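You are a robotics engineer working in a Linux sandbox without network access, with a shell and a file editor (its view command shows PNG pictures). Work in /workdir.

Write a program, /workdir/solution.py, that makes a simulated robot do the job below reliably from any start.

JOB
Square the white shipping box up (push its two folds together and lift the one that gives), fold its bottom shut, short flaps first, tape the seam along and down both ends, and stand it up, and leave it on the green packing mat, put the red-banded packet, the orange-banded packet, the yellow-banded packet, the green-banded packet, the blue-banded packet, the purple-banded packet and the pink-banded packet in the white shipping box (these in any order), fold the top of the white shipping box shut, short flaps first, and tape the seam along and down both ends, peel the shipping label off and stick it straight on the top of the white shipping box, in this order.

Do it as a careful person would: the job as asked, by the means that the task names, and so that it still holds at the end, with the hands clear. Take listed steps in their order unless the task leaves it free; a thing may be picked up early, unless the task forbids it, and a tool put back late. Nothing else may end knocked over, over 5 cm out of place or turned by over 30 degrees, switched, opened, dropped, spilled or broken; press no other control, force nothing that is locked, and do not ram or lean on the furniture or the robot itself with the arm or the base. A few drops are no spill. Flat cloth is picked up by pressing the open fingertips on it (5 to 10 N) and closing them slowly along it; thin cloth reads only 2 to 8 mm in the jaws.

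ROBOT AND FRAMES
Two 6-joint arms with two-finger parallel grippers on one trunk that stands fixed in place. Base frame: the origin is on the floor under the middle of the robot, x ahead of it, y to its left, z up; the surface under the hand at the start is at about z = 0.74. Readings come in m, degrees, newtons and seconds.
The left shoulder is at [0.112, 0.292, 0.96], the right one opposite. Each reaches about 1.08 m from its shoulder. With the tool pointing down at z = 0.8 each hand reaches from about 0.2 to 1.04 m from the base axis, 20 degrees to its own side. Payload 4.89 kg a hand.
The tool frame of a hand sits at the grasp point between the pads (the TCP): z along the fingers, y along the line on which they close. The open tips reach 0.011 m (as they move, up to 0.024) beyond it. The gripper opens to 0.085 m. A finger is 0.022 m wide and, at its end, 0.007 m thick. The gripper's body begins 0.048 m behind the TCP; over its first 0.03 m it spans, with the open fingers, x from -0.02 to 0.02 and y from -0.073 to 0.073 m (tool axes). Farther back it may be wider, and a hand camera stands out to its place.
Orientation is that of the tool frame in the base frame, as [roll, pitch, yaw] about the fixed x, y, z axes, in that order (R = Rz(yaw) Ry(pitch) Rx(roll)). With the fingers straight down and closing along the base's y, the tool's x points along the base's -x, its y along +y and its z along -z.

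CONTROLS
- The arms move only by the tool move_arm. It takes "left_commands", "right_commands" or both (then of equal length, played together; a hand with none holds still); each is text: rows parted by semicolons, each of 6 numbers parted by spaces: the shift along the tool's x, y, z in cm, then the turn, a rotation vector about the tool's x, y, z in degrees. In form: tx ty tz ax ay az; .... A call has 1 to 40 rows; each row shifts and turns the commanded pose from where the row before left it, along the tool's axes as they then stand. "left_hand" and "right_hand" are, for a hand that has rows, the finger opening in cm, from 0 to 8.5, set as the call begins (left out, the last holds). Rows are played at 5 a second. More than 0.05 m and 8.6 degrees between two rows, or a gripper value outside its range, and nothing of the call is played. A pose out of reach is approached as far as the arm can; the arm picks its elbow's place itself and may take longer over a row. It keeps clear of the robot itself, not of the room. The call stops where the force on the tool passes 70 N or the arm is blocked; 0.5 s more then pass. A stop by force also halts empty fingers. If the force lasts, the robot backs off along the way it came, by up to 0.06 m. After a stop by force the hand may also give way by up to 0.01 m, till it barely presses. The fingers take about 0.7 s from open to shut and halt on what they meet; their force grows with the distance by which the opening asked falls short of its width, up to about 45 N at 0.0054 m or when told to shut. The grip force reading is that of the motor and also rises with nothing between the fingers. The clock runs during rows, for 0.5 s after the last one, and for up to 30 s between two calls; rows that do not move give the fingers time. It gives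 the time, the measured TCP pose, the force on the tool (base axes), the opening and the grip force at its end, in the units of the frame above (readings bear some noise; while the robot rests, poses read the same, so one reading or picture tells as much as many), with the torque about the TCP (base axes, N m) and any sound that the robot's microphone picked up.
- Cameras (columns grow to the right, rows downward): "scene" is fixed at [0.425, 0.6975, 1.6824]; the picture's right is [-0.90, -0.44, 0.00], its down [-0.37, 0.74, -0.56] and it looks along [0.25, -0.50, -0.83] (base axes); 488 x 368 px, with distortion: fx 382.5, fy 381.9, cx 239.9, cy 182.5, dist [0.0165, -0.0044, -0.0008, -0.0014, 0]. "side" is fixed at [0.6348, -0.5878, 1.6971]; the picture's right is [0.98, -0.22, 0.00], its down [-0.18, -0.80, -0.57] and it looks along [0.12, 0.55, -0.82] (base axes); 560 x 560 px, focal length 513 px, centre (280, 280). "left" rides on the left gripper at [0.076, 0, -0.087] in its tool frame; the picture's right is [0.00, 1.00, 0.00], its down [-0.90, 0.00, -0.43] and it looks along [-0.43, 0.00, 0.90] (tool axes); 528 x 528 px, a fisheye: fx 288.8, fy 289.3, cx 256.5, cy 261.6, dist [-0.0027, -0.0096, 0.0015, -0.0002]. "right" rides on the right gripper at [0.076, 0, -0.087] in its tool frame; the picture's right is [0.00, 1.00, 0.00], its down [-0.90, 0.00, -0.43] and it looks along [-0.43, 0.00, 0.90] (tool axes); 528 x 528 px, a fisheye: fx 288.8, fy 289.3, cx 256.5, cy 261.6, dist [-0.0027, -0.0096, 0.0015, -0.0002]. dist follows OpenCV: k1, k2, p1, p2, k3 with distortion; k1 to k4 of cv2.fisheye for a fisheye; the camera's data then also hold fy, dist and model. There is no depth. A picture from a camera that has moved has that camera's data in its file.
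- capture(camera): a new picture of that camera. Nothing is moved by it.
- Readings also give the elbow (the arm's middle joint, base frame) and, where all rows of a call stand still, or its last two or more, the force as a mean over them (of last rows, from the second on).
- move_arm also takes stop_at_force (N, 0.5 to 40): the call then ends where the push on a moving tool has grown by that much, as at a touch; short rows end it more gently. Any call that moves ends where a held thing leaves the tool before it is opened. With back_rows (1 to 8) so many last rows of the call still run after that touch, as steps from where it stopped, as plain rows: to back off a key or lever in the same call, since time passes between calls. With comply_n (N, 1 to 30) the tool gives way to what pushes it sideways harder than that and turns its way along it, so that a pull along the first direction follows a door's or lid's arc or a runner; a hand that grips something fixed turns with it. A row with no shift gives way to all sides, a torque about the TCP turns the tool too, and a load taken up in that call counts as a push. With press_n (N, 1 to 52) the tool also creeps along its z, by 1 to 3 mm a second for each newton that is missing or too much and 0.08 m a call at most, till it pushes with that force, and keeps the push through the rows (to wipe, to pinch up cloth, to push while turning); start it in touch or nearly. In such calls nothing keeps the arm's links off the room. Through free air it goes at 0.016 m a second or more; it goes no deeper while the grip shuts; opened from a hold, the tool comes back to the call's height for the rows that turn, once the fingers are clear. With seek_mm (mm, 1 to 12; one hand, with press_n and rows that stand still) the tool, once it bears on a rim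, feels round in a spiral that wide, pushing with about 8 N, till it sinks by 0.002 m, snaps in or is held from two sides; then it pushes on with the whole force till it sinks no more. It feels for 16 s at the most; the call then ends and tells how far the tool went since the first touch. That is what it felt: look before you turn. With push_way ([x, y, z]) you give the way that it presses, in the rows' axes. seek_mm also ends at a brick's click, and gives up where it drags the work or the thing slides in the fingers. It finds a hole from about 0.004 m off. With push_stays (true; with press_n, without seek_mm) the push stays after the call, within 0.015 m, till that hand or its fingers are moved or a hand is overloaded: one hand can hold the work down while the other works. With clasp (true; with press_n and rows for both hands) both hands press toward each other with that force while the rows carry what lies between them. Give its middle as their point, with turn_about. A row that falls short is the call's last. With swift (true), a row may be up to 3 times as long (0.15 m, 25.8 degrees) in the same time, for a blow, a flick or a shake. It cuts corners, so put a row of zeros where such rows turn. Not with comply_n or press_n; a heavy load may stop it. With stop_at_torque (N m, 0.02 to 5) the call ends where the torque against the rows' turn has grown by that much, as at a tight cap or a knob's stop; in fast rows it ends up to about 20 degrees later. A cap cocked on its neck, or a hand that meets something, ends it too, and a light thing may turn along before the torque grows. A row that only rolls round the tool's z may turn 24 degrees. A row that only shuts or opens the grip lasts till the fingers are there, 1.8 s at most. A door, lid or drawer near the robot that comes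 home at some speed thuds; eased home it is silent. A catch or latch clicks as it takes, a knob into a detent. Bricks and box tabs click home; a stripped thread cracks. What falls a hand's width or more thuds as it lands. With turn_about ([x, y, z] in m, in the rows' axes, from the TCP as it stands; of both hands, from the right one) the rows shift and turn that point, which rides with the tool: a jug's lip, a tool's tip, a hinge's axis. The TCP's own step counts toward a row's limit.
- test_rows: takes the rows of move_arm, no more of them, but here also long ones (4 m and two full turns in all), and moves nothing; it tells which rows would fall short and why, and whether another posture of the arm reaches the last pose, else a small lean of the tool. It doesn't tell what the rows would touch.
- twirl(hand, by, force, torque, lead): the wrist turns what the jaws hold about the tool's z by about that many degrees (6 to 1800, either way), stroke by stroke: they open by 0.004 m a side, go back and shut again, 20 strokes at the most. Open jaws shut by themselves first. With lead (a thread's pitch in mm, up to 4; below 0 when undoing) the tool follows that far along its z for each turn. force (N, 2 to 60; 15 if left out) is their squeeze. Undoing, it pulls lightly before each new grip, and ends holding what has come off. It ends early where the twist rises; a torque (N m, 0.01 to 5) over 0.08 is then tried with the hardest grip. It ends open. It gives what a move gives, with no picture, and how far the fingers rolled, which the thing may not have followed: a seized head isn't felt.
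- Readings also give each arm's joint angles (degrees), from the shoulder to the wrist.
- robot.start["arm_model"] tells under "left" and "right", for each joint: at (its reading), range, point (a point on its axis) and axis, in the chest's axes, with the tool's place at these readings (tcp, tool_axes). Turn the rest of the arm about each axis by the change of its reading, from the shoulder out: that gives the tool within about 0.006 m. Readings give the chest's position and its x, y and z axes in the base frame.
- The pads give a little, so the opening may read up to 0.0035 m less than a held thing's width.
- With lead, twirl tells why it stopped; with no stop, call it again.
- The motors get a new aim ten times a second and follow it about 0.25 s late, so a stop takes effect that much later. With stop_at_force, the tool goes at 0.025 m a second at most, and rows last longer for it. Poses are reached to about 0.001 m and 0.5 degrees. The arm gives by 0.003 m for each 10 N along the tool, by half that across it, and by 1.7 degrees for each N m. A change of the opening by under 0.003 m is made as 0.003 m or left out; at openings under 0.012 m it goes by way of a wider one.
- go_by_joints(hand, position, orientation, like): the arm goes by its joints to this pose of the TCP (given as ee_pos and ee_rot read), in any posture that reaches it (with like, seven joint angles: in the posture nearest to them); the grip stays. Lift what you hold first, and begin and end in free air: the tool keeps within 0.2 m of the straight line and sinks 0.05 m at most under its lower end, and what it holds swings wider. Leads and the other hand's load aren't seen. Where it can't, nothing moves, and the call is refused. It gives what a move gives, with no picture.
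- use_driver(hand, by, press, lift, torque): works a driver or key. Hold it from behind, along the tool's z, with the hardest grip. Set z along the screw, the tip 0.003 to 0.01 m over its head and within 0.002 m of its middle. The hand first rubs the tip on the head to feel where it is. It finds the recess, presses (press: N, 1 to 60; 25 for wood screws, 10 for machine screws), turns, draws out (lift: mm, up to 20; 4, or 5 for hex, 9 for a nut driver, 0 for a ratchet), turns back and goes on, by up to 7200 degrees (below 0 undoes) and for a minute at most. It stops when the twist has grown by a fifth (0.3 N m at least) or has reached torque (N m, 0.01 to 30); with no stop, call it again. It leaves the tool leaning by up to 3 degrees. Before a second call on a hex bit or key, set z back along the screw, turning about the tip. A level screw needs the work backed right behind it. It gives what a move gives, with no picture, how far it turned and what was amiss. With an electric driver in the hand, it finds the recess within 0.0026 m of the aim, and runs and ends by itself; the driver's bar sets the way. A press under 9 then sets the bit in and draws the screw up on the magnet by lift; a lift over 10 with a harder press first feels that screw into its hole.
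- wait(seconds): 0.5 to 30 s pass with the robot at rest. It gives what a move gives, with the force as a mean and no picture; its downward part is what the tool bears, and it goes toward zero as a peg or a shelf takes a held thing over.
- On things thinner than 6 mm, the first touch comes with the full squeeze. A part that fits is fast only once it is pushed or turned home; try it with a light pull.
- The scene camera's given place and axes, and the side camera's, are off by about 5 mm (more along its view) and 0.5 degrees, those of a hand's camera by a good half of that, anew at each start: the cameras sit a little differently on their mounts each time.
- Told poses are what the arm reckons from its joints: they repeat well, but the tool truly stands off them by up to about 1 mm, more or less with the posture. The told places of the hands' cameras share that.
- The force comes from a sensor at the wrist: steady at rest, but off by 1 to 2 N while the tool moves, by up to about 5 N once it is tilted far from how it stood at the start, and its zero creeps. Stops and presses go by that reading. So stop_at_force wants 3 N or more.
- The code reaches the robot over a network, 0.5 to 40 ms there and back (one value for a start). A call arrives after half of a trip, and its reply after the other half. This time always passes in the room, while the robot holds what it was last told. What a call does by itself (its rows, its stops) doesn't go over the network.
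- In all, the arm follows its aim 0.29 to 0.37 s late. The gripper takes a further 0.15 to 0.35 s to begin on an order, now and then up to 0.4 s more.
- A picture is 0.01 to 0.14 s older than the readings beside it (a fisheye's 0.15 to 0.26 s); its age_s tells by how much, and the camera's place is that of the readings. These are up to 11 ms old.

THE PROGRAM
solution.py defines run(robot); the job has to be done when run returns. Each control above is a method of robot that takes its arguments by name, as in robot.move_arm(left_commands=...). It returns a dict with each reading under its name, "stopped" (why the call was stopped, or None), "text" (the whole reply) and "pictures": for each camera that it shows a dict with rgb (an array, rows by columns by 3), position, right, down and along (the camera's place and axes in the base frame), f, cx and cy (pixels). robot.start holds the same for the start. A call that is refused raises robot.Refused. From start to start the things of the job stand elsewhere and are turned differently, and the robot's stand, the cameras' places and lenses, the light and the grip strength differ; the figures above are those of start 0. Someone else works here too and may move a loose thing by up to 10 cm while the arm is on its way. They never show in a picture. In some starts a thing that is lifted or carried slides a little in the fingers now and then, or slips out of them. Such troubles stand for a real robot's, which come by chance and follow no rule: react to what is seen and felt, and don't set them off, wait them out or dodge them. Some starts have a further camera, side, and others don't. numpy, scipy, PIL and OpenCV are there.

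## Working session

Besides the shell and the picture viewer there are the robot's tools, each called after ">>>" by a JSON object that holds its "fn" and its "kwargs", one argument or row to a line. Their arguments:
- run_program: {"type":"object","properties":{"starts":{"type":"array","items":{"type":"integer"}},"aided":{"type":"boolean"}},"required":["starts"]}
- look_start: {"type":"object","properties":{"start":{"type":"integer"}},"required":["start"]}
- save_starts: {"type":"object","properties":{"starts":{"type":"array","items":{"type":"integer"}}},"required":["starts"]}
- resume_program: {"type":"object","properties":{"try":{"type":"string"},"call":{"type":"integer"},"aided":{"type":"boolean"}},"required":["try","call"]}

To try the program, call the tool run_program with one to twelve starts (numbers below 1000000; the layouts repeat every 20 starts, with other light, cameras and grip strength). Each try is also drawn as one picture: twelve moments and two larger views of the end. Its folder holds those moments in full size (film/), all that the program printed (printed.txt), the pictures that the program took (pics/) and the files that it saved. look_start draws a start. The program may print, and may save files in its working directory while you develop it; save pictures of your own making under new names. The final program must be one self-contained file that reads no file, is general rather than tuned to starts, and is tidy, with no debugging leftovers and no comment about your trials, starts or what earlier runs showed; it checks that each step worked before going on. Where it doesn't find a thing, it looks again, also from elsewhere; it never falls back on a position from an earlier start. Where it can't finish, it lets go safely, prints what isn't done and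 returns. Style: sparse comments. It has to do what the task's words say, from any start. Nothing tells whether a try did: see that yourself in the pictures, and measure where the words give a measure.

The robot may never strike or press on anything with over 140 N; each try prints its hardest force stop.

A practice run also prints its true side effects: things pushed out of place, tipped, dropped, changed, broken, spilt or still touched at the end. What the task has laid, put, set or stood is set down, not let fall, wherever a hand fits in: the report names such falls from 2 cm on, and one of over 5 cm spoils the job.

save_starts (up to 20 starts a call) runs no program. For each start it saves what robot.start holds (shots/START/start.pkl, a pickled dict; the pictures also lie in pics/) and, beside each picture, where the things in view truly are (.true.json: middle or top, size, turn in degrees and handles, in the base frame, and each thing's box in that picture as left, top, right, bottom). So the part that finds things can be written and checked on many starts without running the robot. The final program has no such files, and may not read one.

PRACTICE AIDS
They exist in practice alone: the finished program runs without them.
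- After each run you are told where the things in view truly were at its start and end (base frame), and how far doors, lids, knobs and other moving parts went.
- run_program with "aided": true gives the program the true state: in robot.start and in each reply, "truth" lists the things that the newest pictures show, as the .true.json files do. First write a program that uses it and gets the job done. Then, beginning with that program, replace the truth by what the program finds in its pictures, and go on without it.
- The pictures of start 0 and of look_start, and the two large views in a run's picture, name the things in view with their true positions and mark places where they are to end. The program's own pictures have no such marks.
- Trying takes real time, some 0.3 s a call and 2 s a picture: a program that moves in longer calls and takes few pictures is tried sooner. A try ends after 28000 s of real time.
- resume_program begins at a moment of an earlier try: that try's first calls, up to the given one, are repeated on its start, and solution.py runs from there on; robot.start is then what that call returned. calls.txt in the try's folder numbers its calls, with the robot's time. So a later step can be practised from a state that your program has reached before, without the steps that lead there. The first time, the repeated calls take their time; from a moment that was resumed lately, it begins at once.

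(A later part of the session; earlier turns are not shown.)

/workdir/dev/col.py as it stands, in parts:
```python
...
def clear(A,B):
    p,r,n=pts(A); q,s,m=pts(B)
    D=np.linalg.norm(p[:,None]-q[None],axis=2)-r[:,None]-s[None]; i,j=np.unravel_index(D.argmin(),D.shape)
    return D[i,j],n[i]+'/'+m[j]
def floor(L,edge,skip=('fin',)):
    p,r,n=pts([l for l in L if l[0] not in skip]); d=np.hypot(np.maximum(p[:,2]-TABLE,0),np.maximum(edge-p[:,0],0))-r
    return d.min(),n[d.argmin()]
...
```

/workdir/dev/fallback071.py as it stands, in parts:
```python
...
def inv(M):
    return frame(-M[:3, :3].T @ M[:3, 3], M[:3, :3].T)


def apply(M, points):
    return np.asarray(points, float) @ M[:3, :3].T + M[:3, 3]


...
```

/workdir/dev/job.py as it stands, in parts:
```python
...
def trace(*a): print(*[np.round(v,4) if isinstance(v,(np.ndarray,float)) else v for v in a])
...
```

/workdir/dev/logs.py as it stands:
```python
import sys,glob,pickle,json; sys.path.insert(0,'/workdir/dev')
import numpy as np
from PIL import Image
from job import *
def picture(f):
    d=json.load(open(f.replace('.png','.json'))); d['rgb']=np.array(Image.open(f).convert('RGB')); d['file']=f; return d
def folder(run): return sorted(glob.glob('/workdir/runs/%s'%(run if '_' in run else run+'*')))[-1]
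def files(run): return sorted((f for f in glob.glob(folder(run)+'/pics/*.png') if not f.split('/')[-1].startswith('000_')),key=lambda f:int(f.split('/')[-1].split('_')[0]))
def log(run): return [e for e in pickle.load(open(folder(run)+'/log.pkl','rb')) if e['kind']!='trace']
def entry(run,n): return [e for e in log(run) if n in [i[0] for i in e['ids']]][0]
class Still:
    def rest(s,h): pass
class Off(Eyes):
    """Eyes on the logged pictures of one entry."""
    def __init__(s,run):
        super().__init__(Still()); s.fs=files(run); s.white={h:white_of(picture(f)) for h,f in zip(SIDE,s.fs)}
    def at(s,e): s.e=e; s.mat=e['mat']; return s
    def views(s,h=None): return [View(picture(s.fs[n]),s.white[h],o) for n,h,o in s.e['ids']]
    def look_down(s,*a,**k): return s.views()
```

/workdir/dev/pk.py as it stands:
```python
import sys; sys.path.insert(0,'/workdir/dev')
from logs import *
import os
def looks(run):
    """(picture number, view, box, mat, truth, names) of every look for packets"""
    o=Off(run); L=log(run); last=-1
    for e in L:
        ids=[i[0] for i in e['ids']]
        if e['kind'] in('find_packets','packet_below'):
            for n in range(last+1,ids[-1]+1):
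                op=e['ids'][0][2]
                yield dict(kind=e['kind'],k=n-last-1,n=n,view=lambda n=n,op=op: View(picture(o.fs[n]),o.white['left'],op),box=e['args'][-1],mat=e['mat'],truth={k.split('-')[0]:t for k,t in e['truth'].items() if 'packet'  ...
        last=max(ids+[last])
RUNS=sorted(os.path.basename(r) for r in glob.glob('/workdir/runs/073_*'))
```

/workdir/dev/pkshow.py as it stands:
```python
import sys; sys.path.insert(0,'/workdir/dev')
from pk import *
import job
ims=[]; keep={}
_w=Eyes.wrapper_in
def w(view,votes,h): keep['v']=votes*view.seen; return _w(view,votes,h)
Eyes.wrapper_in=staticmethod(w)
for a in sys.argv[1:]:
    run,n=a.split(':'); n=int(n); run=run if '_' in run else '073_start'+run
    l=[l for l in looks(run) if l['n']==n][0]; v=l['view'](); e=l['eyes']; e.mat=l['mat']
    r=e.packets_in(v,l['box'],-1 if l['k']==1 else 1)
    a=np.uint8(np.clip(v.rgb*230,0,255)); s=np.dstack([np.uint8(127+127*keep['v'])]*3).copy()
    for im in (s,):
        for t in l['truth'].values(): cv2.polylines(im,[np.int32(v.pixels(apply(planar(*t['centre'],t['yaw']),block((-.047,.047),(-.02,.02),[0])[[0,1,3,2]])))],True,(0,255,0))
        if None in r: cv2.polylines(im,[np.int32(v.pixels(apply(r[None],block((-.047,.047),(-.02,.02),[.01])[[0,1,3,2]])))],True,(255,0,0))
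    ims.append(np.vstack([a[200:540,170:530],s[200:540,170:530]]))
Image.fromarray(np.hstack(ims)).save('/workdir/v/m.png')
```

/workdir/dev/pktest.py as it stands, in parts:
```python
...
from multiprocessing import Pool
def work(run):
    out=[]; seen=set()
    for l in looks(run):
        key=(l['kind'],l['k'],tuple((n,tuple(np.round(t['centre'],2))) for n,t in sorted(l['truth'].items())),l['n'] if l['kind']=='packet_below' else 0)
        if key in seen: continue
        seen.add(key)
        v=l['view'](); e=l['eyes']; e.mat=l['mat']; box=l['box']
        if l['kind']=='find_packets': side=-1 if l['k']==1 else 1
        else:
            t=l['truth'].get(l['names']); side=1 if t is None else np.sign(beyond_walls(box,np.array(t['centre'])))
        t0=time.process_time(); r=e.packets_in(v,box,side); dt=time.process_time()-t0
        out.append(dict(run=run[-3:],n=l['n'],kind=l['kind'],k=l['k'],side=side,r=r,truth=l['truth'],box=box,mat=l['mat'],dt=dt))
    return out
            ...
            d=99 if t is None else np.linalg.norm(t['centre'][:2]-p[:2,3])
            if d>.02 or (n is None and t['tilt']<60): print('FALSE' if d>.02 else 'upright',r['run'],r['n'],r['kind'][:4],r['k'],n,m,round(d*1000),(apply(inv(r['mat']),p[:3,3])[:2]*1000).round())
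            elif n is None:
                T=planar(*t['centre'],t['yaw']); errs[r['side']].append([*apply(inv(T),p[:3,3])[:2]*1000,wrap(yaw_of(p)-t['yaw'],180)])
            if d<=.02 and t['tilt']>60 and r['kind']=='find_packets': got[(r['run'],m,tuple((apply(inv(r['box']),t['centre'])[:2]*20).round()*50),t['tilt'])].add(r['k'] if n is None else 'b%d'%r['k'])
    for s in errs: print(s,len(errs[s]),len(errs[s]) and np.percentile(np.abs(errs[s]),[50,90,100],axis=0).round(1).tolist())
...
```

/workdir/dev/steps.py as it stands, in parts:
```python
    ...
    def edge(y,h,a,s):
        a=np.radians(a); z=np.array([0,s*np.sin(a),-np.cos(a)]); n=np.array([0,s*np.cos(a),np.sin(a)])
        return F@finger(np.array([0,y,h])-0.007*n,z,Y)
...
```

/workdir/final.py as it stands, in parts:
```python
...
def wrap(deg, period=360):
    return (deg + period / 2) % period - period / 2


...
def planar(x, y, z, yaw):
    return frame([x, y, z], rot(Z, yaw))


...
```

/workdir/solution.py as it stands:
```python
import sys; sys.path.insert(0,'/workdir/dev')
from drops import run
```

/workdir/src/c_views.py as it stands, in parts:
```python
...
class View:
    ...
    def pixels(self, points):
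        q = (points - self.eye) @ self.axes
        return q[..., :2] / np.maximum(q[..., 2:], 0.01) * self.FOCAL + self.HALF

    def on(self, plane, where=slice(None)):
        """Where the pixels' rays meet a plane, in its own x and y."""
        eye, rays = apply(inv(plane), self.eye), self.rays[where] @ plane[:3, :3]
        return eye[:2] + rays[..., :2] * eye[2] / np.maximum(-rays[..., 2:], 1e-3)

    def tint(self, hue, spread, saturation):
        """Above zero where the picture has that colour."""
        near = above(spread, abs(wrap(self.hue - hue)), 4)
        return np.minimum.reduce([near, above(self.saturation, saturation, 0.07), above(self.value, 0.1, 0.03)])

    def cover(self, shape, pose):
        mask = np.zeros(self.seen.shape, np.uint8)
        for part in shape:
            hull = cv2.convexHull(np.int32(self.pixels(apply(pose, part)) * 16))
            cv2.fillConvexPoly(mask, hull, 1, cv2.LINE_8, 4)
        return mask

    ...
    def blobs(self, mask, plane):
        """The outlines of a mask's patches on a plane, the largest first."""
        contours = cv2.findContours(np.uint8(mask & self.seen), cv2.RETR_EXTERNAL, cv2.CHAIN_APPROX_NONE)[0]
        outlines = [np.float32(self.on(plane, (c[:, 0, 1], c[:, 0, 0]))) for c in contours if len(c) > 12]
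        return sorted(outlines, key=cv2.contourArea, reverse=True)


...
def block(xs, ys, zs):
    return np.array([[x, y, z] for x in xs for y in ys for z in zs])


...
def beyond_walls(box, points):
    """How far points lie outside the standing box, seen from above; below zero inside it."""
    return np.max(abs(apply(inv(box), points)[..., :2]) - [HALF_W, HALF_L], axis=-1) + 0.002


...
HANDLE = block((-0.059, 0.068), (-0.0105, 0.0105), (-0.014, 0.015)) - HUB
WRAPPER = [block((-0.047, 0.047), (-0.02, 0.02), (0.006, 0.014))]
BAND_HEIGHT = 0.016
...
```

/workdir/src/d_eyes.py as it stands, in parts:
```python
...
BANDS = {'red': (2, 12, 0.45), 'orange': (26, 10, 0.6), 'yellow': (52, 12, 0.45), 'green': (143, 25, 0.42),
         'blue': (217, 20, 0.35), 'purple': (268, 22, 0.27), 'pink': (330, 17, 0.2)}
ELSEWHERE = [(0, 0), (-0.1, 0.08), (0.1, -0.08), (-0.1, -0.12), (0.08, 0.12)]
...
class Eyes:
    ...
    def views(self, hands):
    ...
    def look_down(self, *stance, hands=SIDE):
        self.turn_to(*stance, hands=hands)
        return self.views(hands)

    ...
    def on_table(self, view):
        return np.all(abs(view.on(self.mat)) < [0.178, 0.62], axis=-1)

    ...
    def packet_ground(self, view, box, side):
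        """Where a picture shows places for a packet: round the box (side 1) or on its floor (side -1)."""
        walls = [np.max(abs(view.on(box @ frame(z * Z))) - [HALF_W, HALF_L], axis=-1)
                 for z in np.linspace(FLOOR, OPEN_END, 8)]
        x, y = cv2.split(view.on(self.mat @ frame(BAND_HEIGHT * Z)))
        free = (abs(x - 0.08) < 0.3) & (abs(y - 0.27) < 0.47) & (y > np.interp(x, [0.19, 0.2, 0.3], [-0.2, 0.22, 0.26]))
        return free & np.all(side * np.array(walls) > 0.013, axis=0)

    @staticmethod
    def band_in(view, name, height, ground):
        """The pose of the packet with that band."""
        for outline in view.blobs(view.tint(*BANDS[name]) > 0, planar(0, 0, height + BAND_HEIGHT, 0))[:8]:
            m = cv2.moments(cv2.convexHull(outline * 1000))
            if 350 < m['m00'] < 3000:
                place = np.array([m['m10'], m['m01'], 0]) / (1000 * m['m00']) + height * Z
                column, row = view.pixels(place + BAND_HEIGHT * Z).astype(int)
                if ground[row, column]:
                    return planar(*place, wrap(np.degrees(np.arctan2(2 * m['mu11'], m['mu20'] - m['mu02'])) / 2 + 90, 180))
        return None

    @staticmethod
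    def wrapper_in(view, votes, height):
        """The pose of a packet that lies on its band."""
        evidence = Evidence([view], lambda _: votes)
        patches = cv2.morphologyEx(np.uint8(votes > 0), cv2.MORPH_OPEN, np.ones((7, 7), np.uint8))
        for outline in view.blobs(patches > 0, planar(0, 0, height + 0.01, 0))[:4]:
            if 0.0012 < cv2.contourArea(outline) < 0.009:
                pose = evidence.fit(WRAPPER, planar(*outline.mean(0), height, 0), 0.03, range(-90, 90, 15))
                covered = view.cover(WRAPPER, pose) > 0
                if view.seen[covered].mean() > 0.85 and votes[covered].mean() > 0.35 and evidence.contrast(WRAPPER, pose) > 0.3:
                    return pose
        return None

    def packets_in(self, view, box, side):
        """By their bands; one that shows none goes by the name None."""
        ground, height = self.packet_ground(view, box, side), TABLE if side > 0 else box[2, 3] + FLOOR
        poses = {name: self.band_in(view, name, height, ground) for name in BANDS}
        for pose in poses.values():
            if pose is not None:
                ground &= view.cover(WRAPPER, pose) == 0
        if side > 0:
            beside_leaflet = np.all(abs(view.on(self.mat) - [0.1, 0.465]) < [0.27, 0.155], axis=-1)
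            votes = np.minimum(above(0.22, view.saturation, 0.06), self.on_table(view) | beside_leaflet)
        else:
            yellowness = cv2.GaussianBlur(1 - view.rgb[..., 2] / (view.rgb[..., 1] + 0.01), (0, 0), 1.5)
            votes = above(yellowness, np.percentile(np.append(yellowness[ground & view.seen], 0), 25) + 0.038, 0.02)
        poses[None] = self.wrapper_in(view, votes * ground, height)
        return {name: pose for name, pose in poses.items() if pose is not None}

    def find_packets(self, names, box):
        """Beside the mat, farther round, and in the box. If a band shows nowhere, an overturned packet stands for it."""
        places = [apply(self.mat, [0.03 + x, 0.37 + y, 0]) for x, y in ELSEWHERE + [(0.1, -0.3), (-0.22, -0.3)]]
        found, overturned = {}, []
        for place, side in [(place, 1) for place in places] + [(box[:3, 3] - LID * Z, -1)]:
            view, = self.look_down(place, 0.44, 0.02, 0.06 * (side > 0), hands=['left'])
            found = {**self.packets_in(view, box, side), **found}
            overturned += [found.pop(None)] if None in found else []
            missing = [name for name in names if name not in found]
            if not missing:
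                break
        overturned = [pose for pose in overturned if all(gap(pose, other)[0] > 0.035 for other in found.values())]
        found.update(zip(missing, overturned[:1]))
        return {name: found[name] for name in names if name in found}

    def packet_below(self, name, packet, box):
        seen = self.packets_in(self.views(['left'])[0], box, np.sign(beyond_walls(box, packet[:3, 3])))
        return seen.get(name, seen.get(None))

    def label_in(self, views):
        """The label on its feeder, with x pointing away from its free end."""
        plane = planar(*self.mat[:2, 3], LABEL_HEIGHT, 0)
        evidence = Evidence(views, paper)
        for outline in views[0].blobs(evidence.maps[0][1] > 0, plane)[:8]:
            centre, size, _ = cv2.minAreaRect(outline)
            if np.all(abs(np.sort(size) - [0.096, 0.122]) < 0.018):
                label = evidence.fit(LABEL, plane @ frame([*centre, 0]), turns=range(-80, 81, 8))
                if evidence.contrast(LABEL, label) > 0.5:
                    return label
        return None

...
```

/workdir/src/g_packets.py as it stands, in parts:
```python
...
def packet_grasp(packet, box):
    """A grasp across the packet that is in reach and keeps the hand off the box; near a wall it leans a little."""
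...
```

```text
truly, at the start (base frame, m): white shipping box middle [0.723, 0.077, 0.742], turned -78.0 degrees; green packing mat top [0.798, 0.0, 0.74], turned 90.0 degrees; red-banded packet middle [0.678, 0.309, 0.75], turned -45.0 degrees; white shipping box inside top [0.679, 0.068, 0.828], turned -78.0 degrees; orange-banded packet middle [0.773, 0.311, 0.75], turned -96.0 degrees; yellow-banded packet middle [0.839, 0.3, 0.75], turned -89.0 degrees; green-banded packet middle [0.973, 0.303, 0.75], turned -106.0 degrees; blue-banded packet middle [0.669, 0.434, 0.75], turned 144.0 degrees; purple-banded packet middle [0.78, 0.428, 0.75], turned -102.0 degrees; pink-banded packet middle [1.01, 0.414, 0.75], turned 16.0 degrees; shipping label middle [0.97, -0.459, 0.815], turned -97.0 degrees; white shipping box back bottom flap middle [0.665, -0.108, 0.752], turned to 0.0 degrees (shut 90.0, open 0.0); white shipping box right bottom flap middle [0.677, -0.152, 0.745], turned to -0.0 degrees (shut 90.0, open 0.0); white shipping box front bottom flap middle [0.631, 0.058, 0.742], turned to 0.0 degrees (shut 90.0, open 0.0); white shipping box back wall middle [0.757, -0.09, 0.752], turned to 178.0 degrees (shut 90.0, open 0.0); white shipping box left bottom flap middle [0.625, 0.103, 0.749], turned to 0.0 degrees (shut 90.0, open 0.0)
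truly, at the end (base frame, m): white shipping box middle [0.782, 0.067, 0.792], turned -43.0 degrees; green packing mat top [0.798, 0.0, 0.74], turned 90.0 degrees; red-banded packet middle [0.794, 0.004, 0.757], turned -44.0 degrees; white shipping box inside top [0.722, 0.004, 0.748], turned -43.0 degrees; orange-banded packet middle [0.633, 0.022, 0.763], turned 146.0 degrees; yellow-banded packet middle [0.665, 0.053, 0.757], turned 145.0 degrees; green-banded packet middle [0.745, -0.048, 0.757], turned 109.0 degrees; blue-banded packet middle [0.73, 0.076, 0.757], turned -50.0 degrees; purple-banded packet middle [0.68, -0.043, 0.756], turned 137.0 degrees; pink-banded packet middle [0.681, 0.074, 0.768], turned 132.0 degrees; shipping label middle [0.97, -0.459, 0.815], turned -97.0 degrees
truly, parts that move: white shipping box back bottom flap turns from 90 (shut) to 0 (open) degrees: 0 at the start, 0 to 90.3 on the way, 90 at the end; white shipping box right bottom flap turns from 90 (shut) to 0 (open) degrees: -0 at the start, -0 to 143.6 on the way, 89.7 at the end; white shipping box front bottom flap turns from 90 (shut) to 0 (open) degrees: 0 at the start, 0 to 90.3 on the way, 90 at the end; white shipping box back wall turns from 90 (shut) to 0 (open) degrees: 178 at the start, 45 to 178 on the way, 90.2 at the end; white shipping box left bottom flap turns from 90 (shut) to 0 (open) degrees: 0 at the start, 0 to 148.2 on the way, 89.7 at the end; white shipping box left wall turns from 90 (shut) to 0 (open) degrees: 2 at the start, 2 to 125.7 on the way, 89.8 at the end; white shipping box left top flap turns from 90 (shut) to 0 (open) degrees: 0 at the start, -0.7 to 128.9 on the way, 77.8 at the end; white shipping box right wall turns from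 90 (shut) to 0 (open) degrees: 2 at the start, 2 to 135 on the way, 89.8 at the end
237 OFF gun [-1.1  6.5 -1.8] pic [31]
621 heard thud call 255
687 heard thud call 285
763 heard thud call 316
891 short by 0.0153
895 short by 0.0153
900 short by 0.0155
953 short by 0.0058
993 short by 0.0214
997 short by 0.0215
1001 short by 0.0215
Setback: the long flaps caught on the short ones 438
1093 OTHER SHAPE ltf=74 rtf=76 pic [114, 115]
Setback: the long flaps caught on the short ones 485
1199 OTHER SHAPE ltf=78 rtf=82 pic [132, 133]
Setback: the long flaps caught on the short ones 532
1306 OTHER SHAPE ltf=78 rtf=82 pic [150, 151]
Given up: the long flaps do not close. Not done: fold its top shut, tape its top, stick the label on.
square@0[bw=178] fold@58[bbf=50 fbf=50] tape@93[sag1] stand@190[] put@214[ora(38,280,81) DROP@68; pur(46,397,78) DROP@-31; pur(-65,-1,80) LEFT IN; yel(106,270,86) DROP@-72; yel(-13,75,-85) LEFT IN; gre(242,262,76) drag; pin(282,376,8) drag; ora(118,182,-23) lean8 tilt160 w45 ok; gre(82,292,86) ok; pin(141,370,14) ok] fold@409[ltf=74 rtf=76; ltf=78 rtf=82]
grip 42 t 1312 calls 540 box[3 6 2] gun[2 6 2] hold[3 0 3] packet[2 6 4]

start 417: the program ran to its end; ended at 1043 s after 443 calls; force stops 0; side effects: pc packet5 was dropped, not set down; purple-banded packet was let fall 22 cm into its place; picture: runs/074_start417/film.png
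truly, at the start (base frame, m): white shipping box middle [0.674, -0.003, 0.742], turned -86.0 degrees; green packing mat top [0.748, -0.1, 0.74], turned 90.0 degrees; red-banded packet middle [0.92, 0.196, 0.75], turned 160.0 degrees; white shipping box inside top [0.63, -0.007, 0.828], turned -86.0 degrees; orange-banded packet middle [0.705, 0.194, 0.75], turned 140.0 degrees; yellow-banded packet middle [0.805, 0.199, 0.75], turned -92.0 degrees; green-banded packet middle [0.938, 0.305, 0.75], turned -147.0 degrees; blue-banded packet middle [0.656, 0.305, 0.75], turned 94.0 degrees; purple-banded packet middle [0.743, 0.35, 0.75], turned 95.0 degrees; pink-banded packet middle [0.834, 0.357, 0.75], turned -95.0 degrees; shipping label middle [0.821, -0.577, 0.815], turned -126.0 degrees; white shipping box back bottom flap middle [0.593, -0.18, 0.752], turned to 0.0 degrees (shut 90.0, open 0.0); white shipping box front bottom flap middle [0.58, -0.011, 0.742], turned to 0.0 degrees (shut 90.0, open 0.0); white shipping box right bottom flap middle [0.601, -0.225, 0.745], turned to -0.0 degrees (shut 90.0, open 0.0); white shipping box back wall middle [0.687, -0.173, 0.752], turned to 178.0 degrees (shut 90.0, open 0.0); white shipping box left bottom flap middle [0.581, 0.035, 0.749], turned to 0.0 degrees (shut 90.0, open 0.0)
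truly, at the end (base frame, m): white shipping box middle [0.742, -0.127, 0.792], turned -91.0 degrees; green packing mat top [0.748, -0.1, 0.74], turned 90.0 degrees; red-banded packet middle [0.598, -0.19, 0.757], turned 90.0 degrees; white shipping box inside top [0.655, -0.125, 0.748], turned -91.0 degrees; orange-banded packet middle [0.651, -0.177, 0.757], turned 88.0 degrees; yellow-banded packet middle [0.708, -0.183, 0.757], turned -104.0 degrees; green-banded packet middle [0.653, -0.068, 0.769], turned -91.0 degrees; blue-banded packet middle [0.712, -0.075, 0.757], turned -81.0 degrees; purple-banded packet middle [0.619, -0.032, 0.757], turned 14.0 degrees; pink-banded packet middle [0.601, -0.098, 0.766], turned -79.0 degrees; shipping label middle [0.821, -0.577, 0.815], turned -126.0 degrees; white shipping box right top flap middle [0.652, -0.258, 0.882], turned to 0.0 degrees (shut 90.0, open 0.0); white shipping box back top flap middle [0.569, -0.125, 0.886], turned to 1.0 degrees (shut 90.0, open 0.0); white shipping box right wall middle [0.652, -0.258, 0.792], turned to 89.4 degrees (shut 90.0, open 0.0); blue tape gun middle [0.723, -0.404, 0.769], turned -3.0 degrees; white shipping box back wall middle [0.568, -0.125, 0.792], turned to 90.6 degrees (shut 90.0, open 0.0)
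truly, parts that move: white shipping box back bottom flap turns from 90 (shut) to 0 (open) degrees: 0 at the start, 0 to 90.3 on the way, 90 at the end; white shipping box front bottom flap turns from 90 (shut) to 0 (open) degrees: 0 at the start, 0 to 90.3 on the way, 90 at the end; white shipping box right bottom flap turns from 90 (shut) to 0 (open) degrees: -0 at the start, -0 to 143.9 on the way, 89.7 at the end; white shipping box back wall turns from 90 (shut) to 0 (open) degrees: 178 at the start, 55.9 to 178 on the way, 90.6 at the end; white shipping box left bottom flap turns from 90 (shut) to 0 (open) degrees: 0 at the start, 0 to 148.7 on the way, 89.7 at the end; white shipping box back top flap turns from 90 (shut) to 0 (open) degrees: 0 at the start, 0 to 1.2 on the way, 1 at the end; white shipping box right wall turns from 90 (shut) to 0 (open) degrees: 2 at the start, 2 to 135 on the way, 89.4 at the end; white shipping box left wall turns from 90 (shut) to 0 (open) degrees: 2 at the start, 2 to 93.7 on the way, 89.4 at the end
554 heard thud call 230
601 heard thud call 250
702 heard thud call 293
780 short by 0.0221
784 short by 0.0222
787 short by 0.0218
828 short by 0.0193
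832 short by 0.0153
877 short by 0.021
881 short by 0.0216
885 short by 0.021
974 packets missing {'purple'}
1038 packets missing {'purple'}
Given up: not in the box: the packets banded purple. Not done: put the packets in, fold its top shut, tape its top, stick the label on.
square@0[bw=178] fold@54[bbf=50 fbf=50] tape@89[sag-0] stand@179[] put@203[ora(17,269,-44) DROP@108; pur(47,429,-88) DROP@-44; pin(175,426,84) DROP@-58; pin(-0,-33,67) ok; ora(20,181,-86) BOX AWAY; pur(260,117,-86) the fingers found no room behind a packet; ora(36,229,-78) ok]
grip 35 t 1043 calls 443 box[3 4 2] gun[0 1 0] hold[2 0 3] packet[3 6 4]
```

```bash
cd /workdir && cp dev/fallback071.py solution.py
cat > /tmp/q.py <<'E'
import sys; sys.path.insert(0,'/workdir/dev')
from logs import *
for run,name in [('074_start417','purple'),('074_start412','purple'),('074_start404','purple'),('074_start400','orange'),('074_start410','purple')]:
    print(run)
    for e in [e for e in log(run) if e['kind']=='find_packets'][1:6]:
        t=e['truth'].get(name+'-banded packet'); r=e['result'].get(name); b=e['args'][-1]
        print('  ',e['ids'][0][0],t and ((apply(inv(b),t['centre'])*1000).round().tolist(),t['yaw'],t['tilt']),None if r is None else (apply(inv(b),r[:3,3])[:2]*1000).round())
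E
python3 /tmp/q.py
```

```text
074_start417
   63 ([53.0, 430.0, -42.0], 95.0, 0) None
   74 ([-34.0, 88.0, -36.0], 25.0, 161) [237.  50.]
   87 ([-36.0, 91.0, -36.0], 23.0, 161) None
   107 ([-35.0, 95.0, -35.0], 14.0, 180) None
   117 ([-35.0, 95.0, -35.0], 14.0, 180) None
074_start412
   72 ([61.0, 394.0, -42.0], -91.0, 0) [ 61. 400.]
   83 ([57.0, 393.0, -42.0], -91.0, 0) [ 57. 399.]
   94 ([57.0, 393.0, -42.0], -91.0, 0) [ 57. 399.]
   105 ([61.0, 393.0, -42.0], -91.0, 0) None
   117 ([-71.0, 35.0, -28.0], 91.0, 143) None
074_start404
   62 ([71.0, 400.0, -42.0], -91.0, 0) None
   77 ([-39.0, 24.0, -40.0], 4.0, 160) None
   88 ([-37.0, 17.0, -40.0], -5.0, 160) None
   102 ([-38.0, 15.0, -40.0], -5.0, 160) None
   113 ([-38.0, 15.0, -40.0], -5.0, 160) None
074_start400
   70 ([140.0, 276.0, -43.0], -168.0, 160) [412. 555.]
   83 ([144.0, 274.0, -43.0], -168.0, 160) [419. 551.]
   94 ([142.0, 273.0, -43.0], -166.0, 160) None
   102 ([146.0, 272.0, -43.0], -166.0, 160) None
   105 ([146.0, 272.0, -43.0], -166.0, 160) None
074_start410
   68 ([-10.0, 262.0, -30.0], -61.0, 90) None
   79 ([-6.0, 263.0, -30.0], -61.0, 90) None
   94 ([-5.0, 263.0, -30.0], -61.0, 90) None
```

```bash
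cd /workdir && sed -i "s/-1 if l\['k'\]==1 else 1/-1 if l['k']==(1 if '073' in run else 7) else 1/" dev/pkshow.py dev/pktest.py && sed -i "s#runs/073_\*#runs/07[34]_*#" dev/pk.py && python3 dev/pktest.py $(ls runs | grep 074_) 2>&1 | grep -E "FALSE|NEVER|^-?1 |looks|upright" | awk '{k=$1 $2 $5 $6 $7; if(!(k in s)) print; s[k]=1}'
```

```text
480 looks, time [0.59 1.14]
FALSE 400 70 find 0 orange orange 390 [316. 610.]
FALSE 400 78 find 2 orange orange 391 [319. 609.]
FALSE 400 79 find 3 orange orange 385 [312. 606.]
FALSE 400 81 find 5 orange orange 330 [315. 526.]
FALSE 401 74 find 5 None orange 189 [178.  41.]
FALSE 402 57 pack 0 None yellow 147 [162. 196.]
FALSE 402 62 find 2 None red 173 [166. 136.]
FALSE 402 73 find 2 None purple 116 [166. 139.]
FALSE 402 93 pack 0 purple purple 28 [ 65. 199.]
FALSE 402 93 pack 0 None purple 112 [166. 160.]
FALSE 405 54 pack 0 purple purple 27 [ 83. 357.]
FALSE 410 93 find 6 orange orange 43 [245. 239.]
FALSE 412 103 find 5 orange orange 21 [223. 418.]
FALSE 417 55 find 2 None red 213 [171.  85.]
FALSE 417 63 find 2 None blue 176 [170.  88.]
FALSE 417 72 find 5 None blue 202 [173.  -9.]
FALSE 417 85 find 5 None yellow 178 [174.  -8.]
FALSE 417 90 pack 0 None blue 181 [175.  81.]
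1 74 [[2.3, 2.0, 2.8], [7.3, 5.8, 10.4], [17.4, 16.5, 44.5]]
-1 19 [[3.4, 4.8, 1.0], [8.0, 11.6, 5.9], [10.7, 13.7, 11.8]]
400 orange [150, 300] 160 NEVER
400 yellow [200, 100] 160 NEVER
404 purple [-50, 0] 160 NEVER
406 green [0, 50] 141 NEVER
410 purple [0, 250] 90 NEVER
412 purple [-50, 50] 143 NEVER
412 purple [-50, 50] 155 NEVER
412 purple [-50, 50] 157 NEVER
414 orange [-50, 50] 170 NEVER
417 purple [-50, 100] 180 NEVER
```

```bash
cd /workdir && python3 dev/pkshow.py 074_start417:74 074_start412:117 074_start404:77 074_start417:72 && cp v/m.png /tmp/a.png && python3 dev/pkshow.py 074_start400:78 074_start410:61 074_start402:62 074_start400:70 && python3 -c "
from PIL import Image; import numpy as np
Image.fromarray(np.vstack([np.array(Image.open(f)) for f in('/tmp/a.png','/workdir/v/m.png')])).save('/workdir/v/m.png')"
```

```text
(no output)
```

View /workdir/v/m.png

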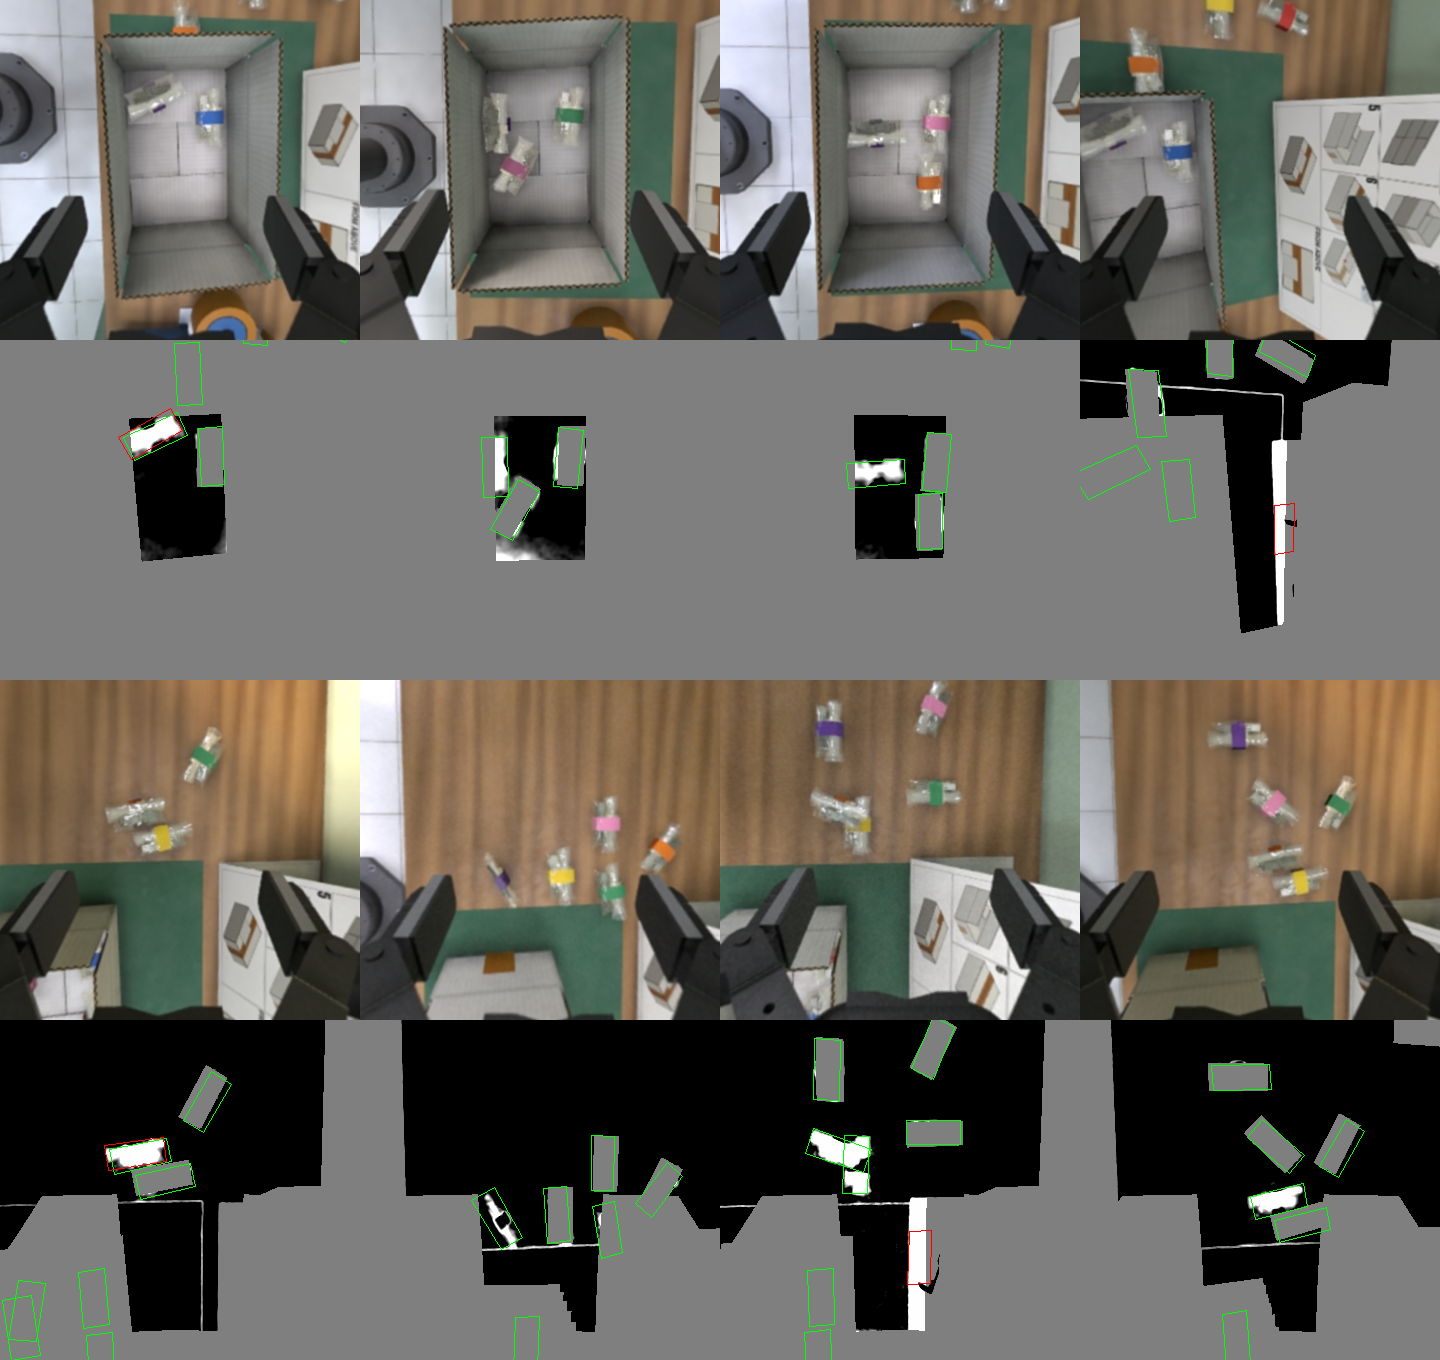

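```bash
cd /workdir && python3 - <<'E'
p='src/d_eyes.py'; s=open(p).read()
a=s.index("    @staticmethod\n    def band_in"); b=s.index("    def label_in")
new='''    @staticmethod
    def band_in(view, name, height, ground):
        """The pose of the packet with that band; wood can have the colour too, but has no pale wrapper round it."""
        for outline in view.blobs(view.tint(*BANDS[name]) > 0, planar(0, 0, height + BAND_HEIGHT, 0))[:12]:
            m = cv2.moments(cv2.convexHull(outline * 1000))
            if 350 < m['m00'] < 3000:
                yaw = np.degrees(np.arctan2(2 * m['mu11'], m['mu20'] - m['mu02'])) / 2 + 90
                pose = planar(m['m10'] / m['m00'] / 1000, m['m01'] / m['m00'] / 1000, height, wrap(yaw, 180))
                column, row = view.pixels(apply(pose, BAND_HEIGHT * Z)).astype(int)
                trace('band', name, pose, np.mean(view.saturation[view.cover(WRAPPER, pose) > 0] < 0.35)) if ground[row, column] and globals().get('BANDLOG') else 0
                if ground[row, column] and np.mean(view.saturation[view.cover(WRAPPER, pose) > 0] < 0.35) > 0.25:
                    return pose
        return None

    @staticmethod
    def wrapper_in(view, mask, height):
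        """The pose of a patch that has a packet's size."""
        patches = cv2.morphologyEx(np.uint8(mask), cv2.MORPH_OPEN, cv2.getStructuringElement(cv2.MORPH_ELLIPSE, (5, 5)))
        for outline in view.blobs(patches > 0, planar(0, 0, height + 0.01, 0))[:6]:
            centre, size, yaw = cv2.minAreaRect(outline)
            if 0.06 < max(size) < 0.115 and 0.012 < min(size) < 0.06 and cv2.contourArea(outline) > 0.5 * np.prod(size):
                return planar(*centre, height, wrap(yaw + 90 * (size[1] > size[0]), 180))
        return None

    def packets_in(self, view, box, side):
        """By their bands; one that lies on its band or on its side goes by the name None."""
        ground, height = self.packet_ground(view, box, side), TABLE if side > 0 else box[2, 3] + FLOOR
        poses = {name: self.band_in(view, name, height, ground) for name in BANDS}
        for pose in poses.values():
            if pose is not None:
                ground &= view.cover(WRAPPER, pose) == 0
        if side > 0:
            beside_leaflet = np.all(abs(view.on(self.mat) - [0.1, 0.465]) < [0.27, 0.155], axis=-1)
            film = (view.saturation < 0.23) & (self.on_table(view) | beside_leaflet)
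        else:
            yellowness = cv2.GaussianBlur(1 - view.rgb[..., 2] / (view.rgb[..., 1] + 0.01), (0, 0), 1.5)
            film = yellowness > np.percentile(np.append(yellowness[ground & view.seen], 0), 25) + 0.04
        edges = np.any([view.tint(*BANDS[name]) > 0 for name in BANDS if name not in ('orange', 'green')], axis=0)
        poses[None] = self.wrapper_in(view, (film | edges) & ground, height)
        return {name: pose for name, pose in poses.items() if pose is not None}

    def find_packets(self, names, box):
        """Beside the mat, farther round, and in the box. If a band shows nowhere, an overturned packet stands for it."""
        places = [apply(self.mat, [0.03 + x, 0.37 + y, 0]) for x, y in ELSEWHERE + [(0.1, -0.3), (-0.22, -0.3)]]
        found, overturned = {}, []
        for place, side in [(place, 1) for place in places] + [(box[:3, 3] - LID * Z, -1)]:
            view, = self.look_down(place, 0.44, 0.02, 0.06 * (side > 0), hands=['left'])
            found = {**self.packets_in(view, box, side), **found}
            overturned += [found.pop(None)] if None in found else []
            missing = [name for name in names if name not in found]
            if not missing:
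                break
        overturned = [pose for pose in overturned if all(gap(pose, other)[0] > 0.035 for other in found.values())]
        found.update(zip(missing, overturned[:1]))
        return {name: found[name] for name in names if name in found}

    def packet_below(self, name, packet, box):
        seen = self.packets_in(self.views(['left'])[0], box, np.sign(beyond_walls(box, packet[:3, 3])))
        return seen.get(name, seen.get(None))

'''
open(p,'w').write(s[:a]+new+s[b:])
p='src/c_views.py'; s=open(p).read()
s=s.replace("WRAPPER = [block((-0.047, 0.047), (-0.02, 0.02), (0.006, 0.014))]","WRAPPER = [block((-0.05, 0.05), (-0.023, 0.023), (0.004, 0.014))]")
open(p,'w').write(s)
p='dev/pktest.py'; s=open(p).read()
s=s.replace("def work(run):","import job; job.BANDLOG=1; BL=[]; job.trace=lambda *a: BL.append(a)\ndef work(run):")
s=s.replace("t0=time.process_time();","BL.clear(); t0=time.process_time();").replace("dt=dt)","dt=dt,bands=list(BL))")
s+='''    B=[(np.linalg.norm(r['truth'][n]['centre'][:2]-p[:2,3])<.05,v) for r in R for _,n,p,v in r['bands'] if n in r['truth']]
    for ok in (True,False): print('bands',ok,sum(b[0]==ok for b in B),np.percentile([b[1] for b in B if b[0]==ok] or [0],[0,1,50,99,100]).round(2))
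'''
open(p,'w').write(s)
E
python3 dev/pktest.py 2>&1 | grep -E "FALSE|NEVER|^-?1 |looks|upright|bands|Error" | awk '{k=$1 $2 $5 $6 $7; if(!(k in s)) print; s[k]=1}'
```

```text
1025 looks, time [0.61 0.72]
FALSE 303 56 find 1 None red 394 [-85. -80.]
FALSE 303 64 find 1 None blue 181 [-88. -81.]
FALSE 303 75 find 1 None yellow 97 [-83. -80.]
FALSE 303 123 find 1 None green 86 [-78. -82.]
upright 303 145 find 1 None orange 20 [-94. -56.]
FALSE 306 92 pack 0 None purple 59 [-57. 117.]
FALSE 306 126 find 7 None green 20 [-37. 232.]
FALSE 306 127 pack 0 orange orange 22 [-146.  199.]
upright 308 53 find 2 None pink 13 [-165.  306.]
FALSE 313 64 find 2 None yellow 20 [188. 402.]
FALSE 313 99 find 2 pink pink 21 [307. 465.]
FALSE 313 101 find 4 pink pink 20 [307. 465.]
FALSE 319 87 find 5 None purple 27 [ 63. 232.]
FALSE 319 169 find 6 None purple 29 [ 58. 226.]
FALSE 402 53 pack 0 None green 40 [149. 363.]
FALSE 402 55 pack 0 None purple 27 [  2. 422.]
FALSE 402 57 pack 0 None yellow 136 [154. 204.]
FALSE 402 93 pack 0 purple purple 28 [ 65. 199.]
FALSE 405 54 pack 0 purple purple 27 [ 83. 357.]
FALSE 406 54 pack 0 None pink 37 [138. 461.]
FALSE 406 103 find 4 None green 32 [ 71. 238.]
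FALSE 409 58 pack 0 None pink 36 [107. 501.]
FALSE 410 67 find 6 None purple 20 [-23. 287.]
FALSE 410 93 find 6 orange orange 43 [245. 239.]
FALSE 411 82 pack 0 None yellow 22 [130. 313.]
FALSE 412 84 pack 0 None pink 70 [-78.  61.]
FALSE 412 103 find 5 orange orange 21 [223. 418.]
FALSE 412 106 pack 0 None green 65 [-70.  95.]
FALSE 414 58 pack 0 None pink 34 [183. 422.]
1 374 [[3.1, 2.3, 2.0], [8.1, 5.3, 10.7], [18.1, 17.7, 46.0]]
-1 40 [[2.6, 2.9, 1.3], [5.8, 7.3, 4.4], [8.4, 10.4, 18.4]]
307 red [-100, 200] 160 NEVER
307 purple [-50, 250] 160 NEVER
308 purple [-50, 200] 169 NEVER
313 blue [50, 0] 110 NEVER
313 blue [50, 0] 90 NEVER
400 yellow [200, 100] 160 NEVER
404 blue [0, 50] 157 NEVER
406 green [0, 50] 141 NEVER
414 orange [-50, 50] 170 NEVER
417 purple [-50, 100] 180 NEVER
bands True 2480 [0.22 0.41 0.65 0.89 0.95]
bands False 21 [0. 0. 0. 0. 0.]
```

```bash
cd /workdir && python3 - <<'E'
p='src/d_eyes.py'; s=open(p).read()
a=s.index("    def packets_in"); b=s.index("    def label_in")
new='''    def packets_in(self, view, box, side):
        """By their bands. One that has turned over goes by the name None, or in the box by its band's edge."""
        ground, height = self.packet_ground(view, box, side), TABLE if side > 0 else box[2, 3] + FLOOR
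        poses = {name: self.band_in(view, name, height, ground) for name in BANDS}
        for pose in poses.values():
            if pose is not None:
                ground &= view.cover(WRAPPER, pose) == 0
        wrapper = self.wrapper_in(view, self.film_in(view, ground, side), height)
        if side > 0:
            poses[None] = wrapper
        for name in BANDS:
            if side < 0 and poses[name] is None and (edge := self.band_in(view, name, height, ground, 20)) is not None:
                poses[name] = edge if wrapper is None or gap(edge, wrapper)[0] > 0.035 else wrapper
        return {name: pose for name, pose in poses.items() if pose is not None}

    def find_packets(self, names, box):
        """The packets beside the mat; for those named, the search goes on farther round and in the box.
        If a band shows nowhere, an overturned packet stands for it."""
        looks = [(1, apply(self.mat, [0.03 + x, 0.37 + y, 0]), 0.44, 0.02, 0.06)
                 for x, y in ELSEWHERE + [(0.1, -0.3), (-0.22, -0.3)]]
        looks += [(-1, box[:3, 3], 0.33, 0.02 + y / 2, x / 2) for x, y in ELSEWHERE]
        found, overturned = {}, []
        for side, *stance in looks:
            view, = self.look_down(*stance, hands=['left'])
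            for name, pose in self.packets_in(view, box, side).items():
                if name is None:
                    overturned.append(pose)
                elif side > 0 or name in names:
                    found.setdefault(name, pose)
            if all(name in found for name in names):
                return found
        overturned = [pose for pose in overturned if all(gap(pose, other)[0] > 0.03 for other in found.values())]
        return {**found, **dict(zip([name for name in names if name not in found], overturned[:1]))}

    def packet_below(self, name, packet, box):
        seen = self.packets_in(self.views(['left'])[0], box, np.sign(beyond_walls(box, packet[:3, 3])))
        return seen.get(name, seen.get(None))

'''
s=s[:a]+new+s[b:]
s=s.replace("def band_in(view, name, height, ground):","def band_in(view, name, height, ground, least=350):").replace("if 350 < m['m00']","if least < m['m00']").replace("< 0.35) > 0.25:","< 0.35) > 0.12:")
s=s.replace('''"""The pose of the packet with that band; wood can have the colour too, but has no pale wrapper round it."""''','''"""The pose of the packet that shows at least so many mm2 of that band, with pale wrapper round it."""''')
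s=s.replace('''    @staticmethod
    def wrapper_in''','''    def film_in(self, view, ground, side):
        """A packet's wrapper is paler than the table and the mat, and yellower than the box's floor."""
        if side > 0:
            beside_leaflet = np.all(abs(view.on(self.mat) - [0.1, 0.465]) < [0.27, 0.155], axis=-1)
            film = (view.saturation < 0.23) & (self.on_table(view) | beside_leaflet)
        else:
            yellowness = cv2.GaussianBlur(1 - view.rgb[..., 2] / (view.rgb[..., 1] + 0.01), (0, 0), 1.5)
            film = yellowness > np.percentile(np.append(yellowness[ground & view.seen], 0), 25) + 0.04
        return ground & np.any([film] + [view.tint(*band) > 0 for band in BANDS.values()], axis=0)

    @staticmethod
    def wrapper_in''')
import re
s=re.sub(r" *trace\('band', .*\n","",s)
open(p,'w').write(s)
E
sed -i '/^    B=\[/,$d' dev/pktest.py; sed -i 's/if d>.02 or (n is None/if d>.033 or (n is None/; s/if d<=.02 and/if d<=.033 and/; s/if d>.02 else/if d>.033 else/' dev/pktest.py
python3 dev/pktest.py 2>&1 | grep -E "FALSE|NEVER|^-?1 |looks|upright|bands|Error" | awk '{k=$1 $2 $5 $6 $7; if(!(k in s)) print; s[k]=1}'
cat > /tmp/q.py <<'E'
import sys; sys.path.insert(0,'/workdir/dev')
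from job import *
P=[(43,45,85),(26,-75,-37),(-45,-10,-63),(20,-39,89),(-41,47,77),(10,19,-87),(-45,-31,71),(-24,61,60),(16,77,-92),(4,-38,30),(23,79,48),(-59,39,-88),(-38,15,-5),(17,68,-74),(-6,5,85),(19,86,78),(-9,40,83),(-2,42,62),(-44,33,6),(-35,-33,78),(-65,-1,80),(-13,75,-85),(0,-33,67),(-34,88,25),(-71,35,91)]
for p in P:
    o=[]
    for bx,by in((.69,.02),(.74,-.03),(.64,.07)):
        box=planar(bx,by,TABLE+LID,0); k=box@planar(p[0]/1e3,p[1]/1e3,FLOOR,p[2]); g=packet_grasp(k,box)
        o.append(None if g is None else tuple(np.round(np.degrees(np.arcsin((inv(k)@g)[:2,2]))).astype(int).tolist()))
    print(p,o)
E
python3 /tmp/q.py
```

```text
1025 looks, time [0.65 0.76]
upright 308 53 find 2 None pink 13 [-165.  306.]
upright 313 64 find 2 None yellow 20 [188. 402.]
FALSE 402 53 pack 0 None green 40 [149. 363.]
upright 402 55 pack 0 None purple 27 [  2. 422.]
FALSE 402 57 pack 0 None yellow 136 [154. 204.]
FALSE 402 97 pack 0 None purple 100 [155. 176.]
FALSE 406 54 pack 0 None pink 37 [138. 461.]
FALSE 409 58 pack 0 None pink 36 [107. 501.]
FALSE 410 93 find 6 orange orange 43 [245. 239.]
FALSE 414 58 pack 0 None pink 34 [183. 422.]
1 383 [[3.2, 2.3, 2.1], [9.2, 5.9, 12.0], [32.3, 17.7, 72.6]]
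-1 0 0
300 red [0, 0] 160 NEVER
307 red [-100, 200] 160 NEVER
307 purple [-50, 250] 160 NEVER
308 purple [-50, 200] 169 NEVER
313 blue [50, 0] 90 NEVER
318 blue [0, 0] 171 NEVER
318 blue [-50, 0] 177 NEVER
318 blue [-50, 0] 160 NEVER
400 yellow [200, 100] 160 NEVER
402 orange [-50, 50] 160 NEVER
404 blue [0, 50] 157 NEVER
406 green [0, 50] 141 NEVER
409 purple [0, 50] 162 NEVER
410 yellow [-50, 50] 160 NEVER
411 purple [-50, -50] 160 NEVER
412 purple [-50, 50] 155 NEVER
412 purple [-50, 50] 157 NEVER
414 orange [-50, 50] 170 NEVER
417 purple [-50, 100] 180 NEVER
(43, 45, 85) [None, None, None]
(26, -75, -37) [None, None, None]
(-45, -10, -63) [None, None, None]
(20, -39, 89) [(0, -8), (0, -8), (0, -8)]
(-41, 47, 77) [(-5, 17), (-5, 17), (-5, 17)]
(10, 19, -87) [(0, 0), (0, 0), (0, 0)]
(-45, -31, 71) [(-5, 17), (-5, 17), (-5, 17)]
(-24, 61, 60) [(0, 8), (0, 8), (0, 8)]
(16, 77, -92) [None, None, None]
(4, -38, 30) [(0, 0), (0, 0), (0, 0)]
(23, 79, 48) [(9, 8), (9, 8), (9, 8)]
(-59, 39, -88) [None, None, None]
(-38, 15, -5) [None, None, None]
(17, 68, -74) [(-9, 8), (-9, 8), (-9, 8)]
(-6, 5, 85) [(0, 0), (0, 0), (0, 0)]
(19, 86, 78) [None, None, None]
(-9, 40, 83) [(0, 0), (0, 0), (0, 0)]
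(-2, 42, 62) [(0, 0), (0, 0), (0, 0)]
(-44, 33, 6) [None, None, None]
(-35, -33, 78) [(4, 15), (4, 15), (4, 15)]
(-65, -1, 80) [None, None, None]
(-13, 75, -85) [None, None, None]
(0, -33, 67) [(0, 0), (0, 0), (0, 0)]
(-34, 88, 25) [None, None, None]
(-71, 35, 91) [None, None, None]
```

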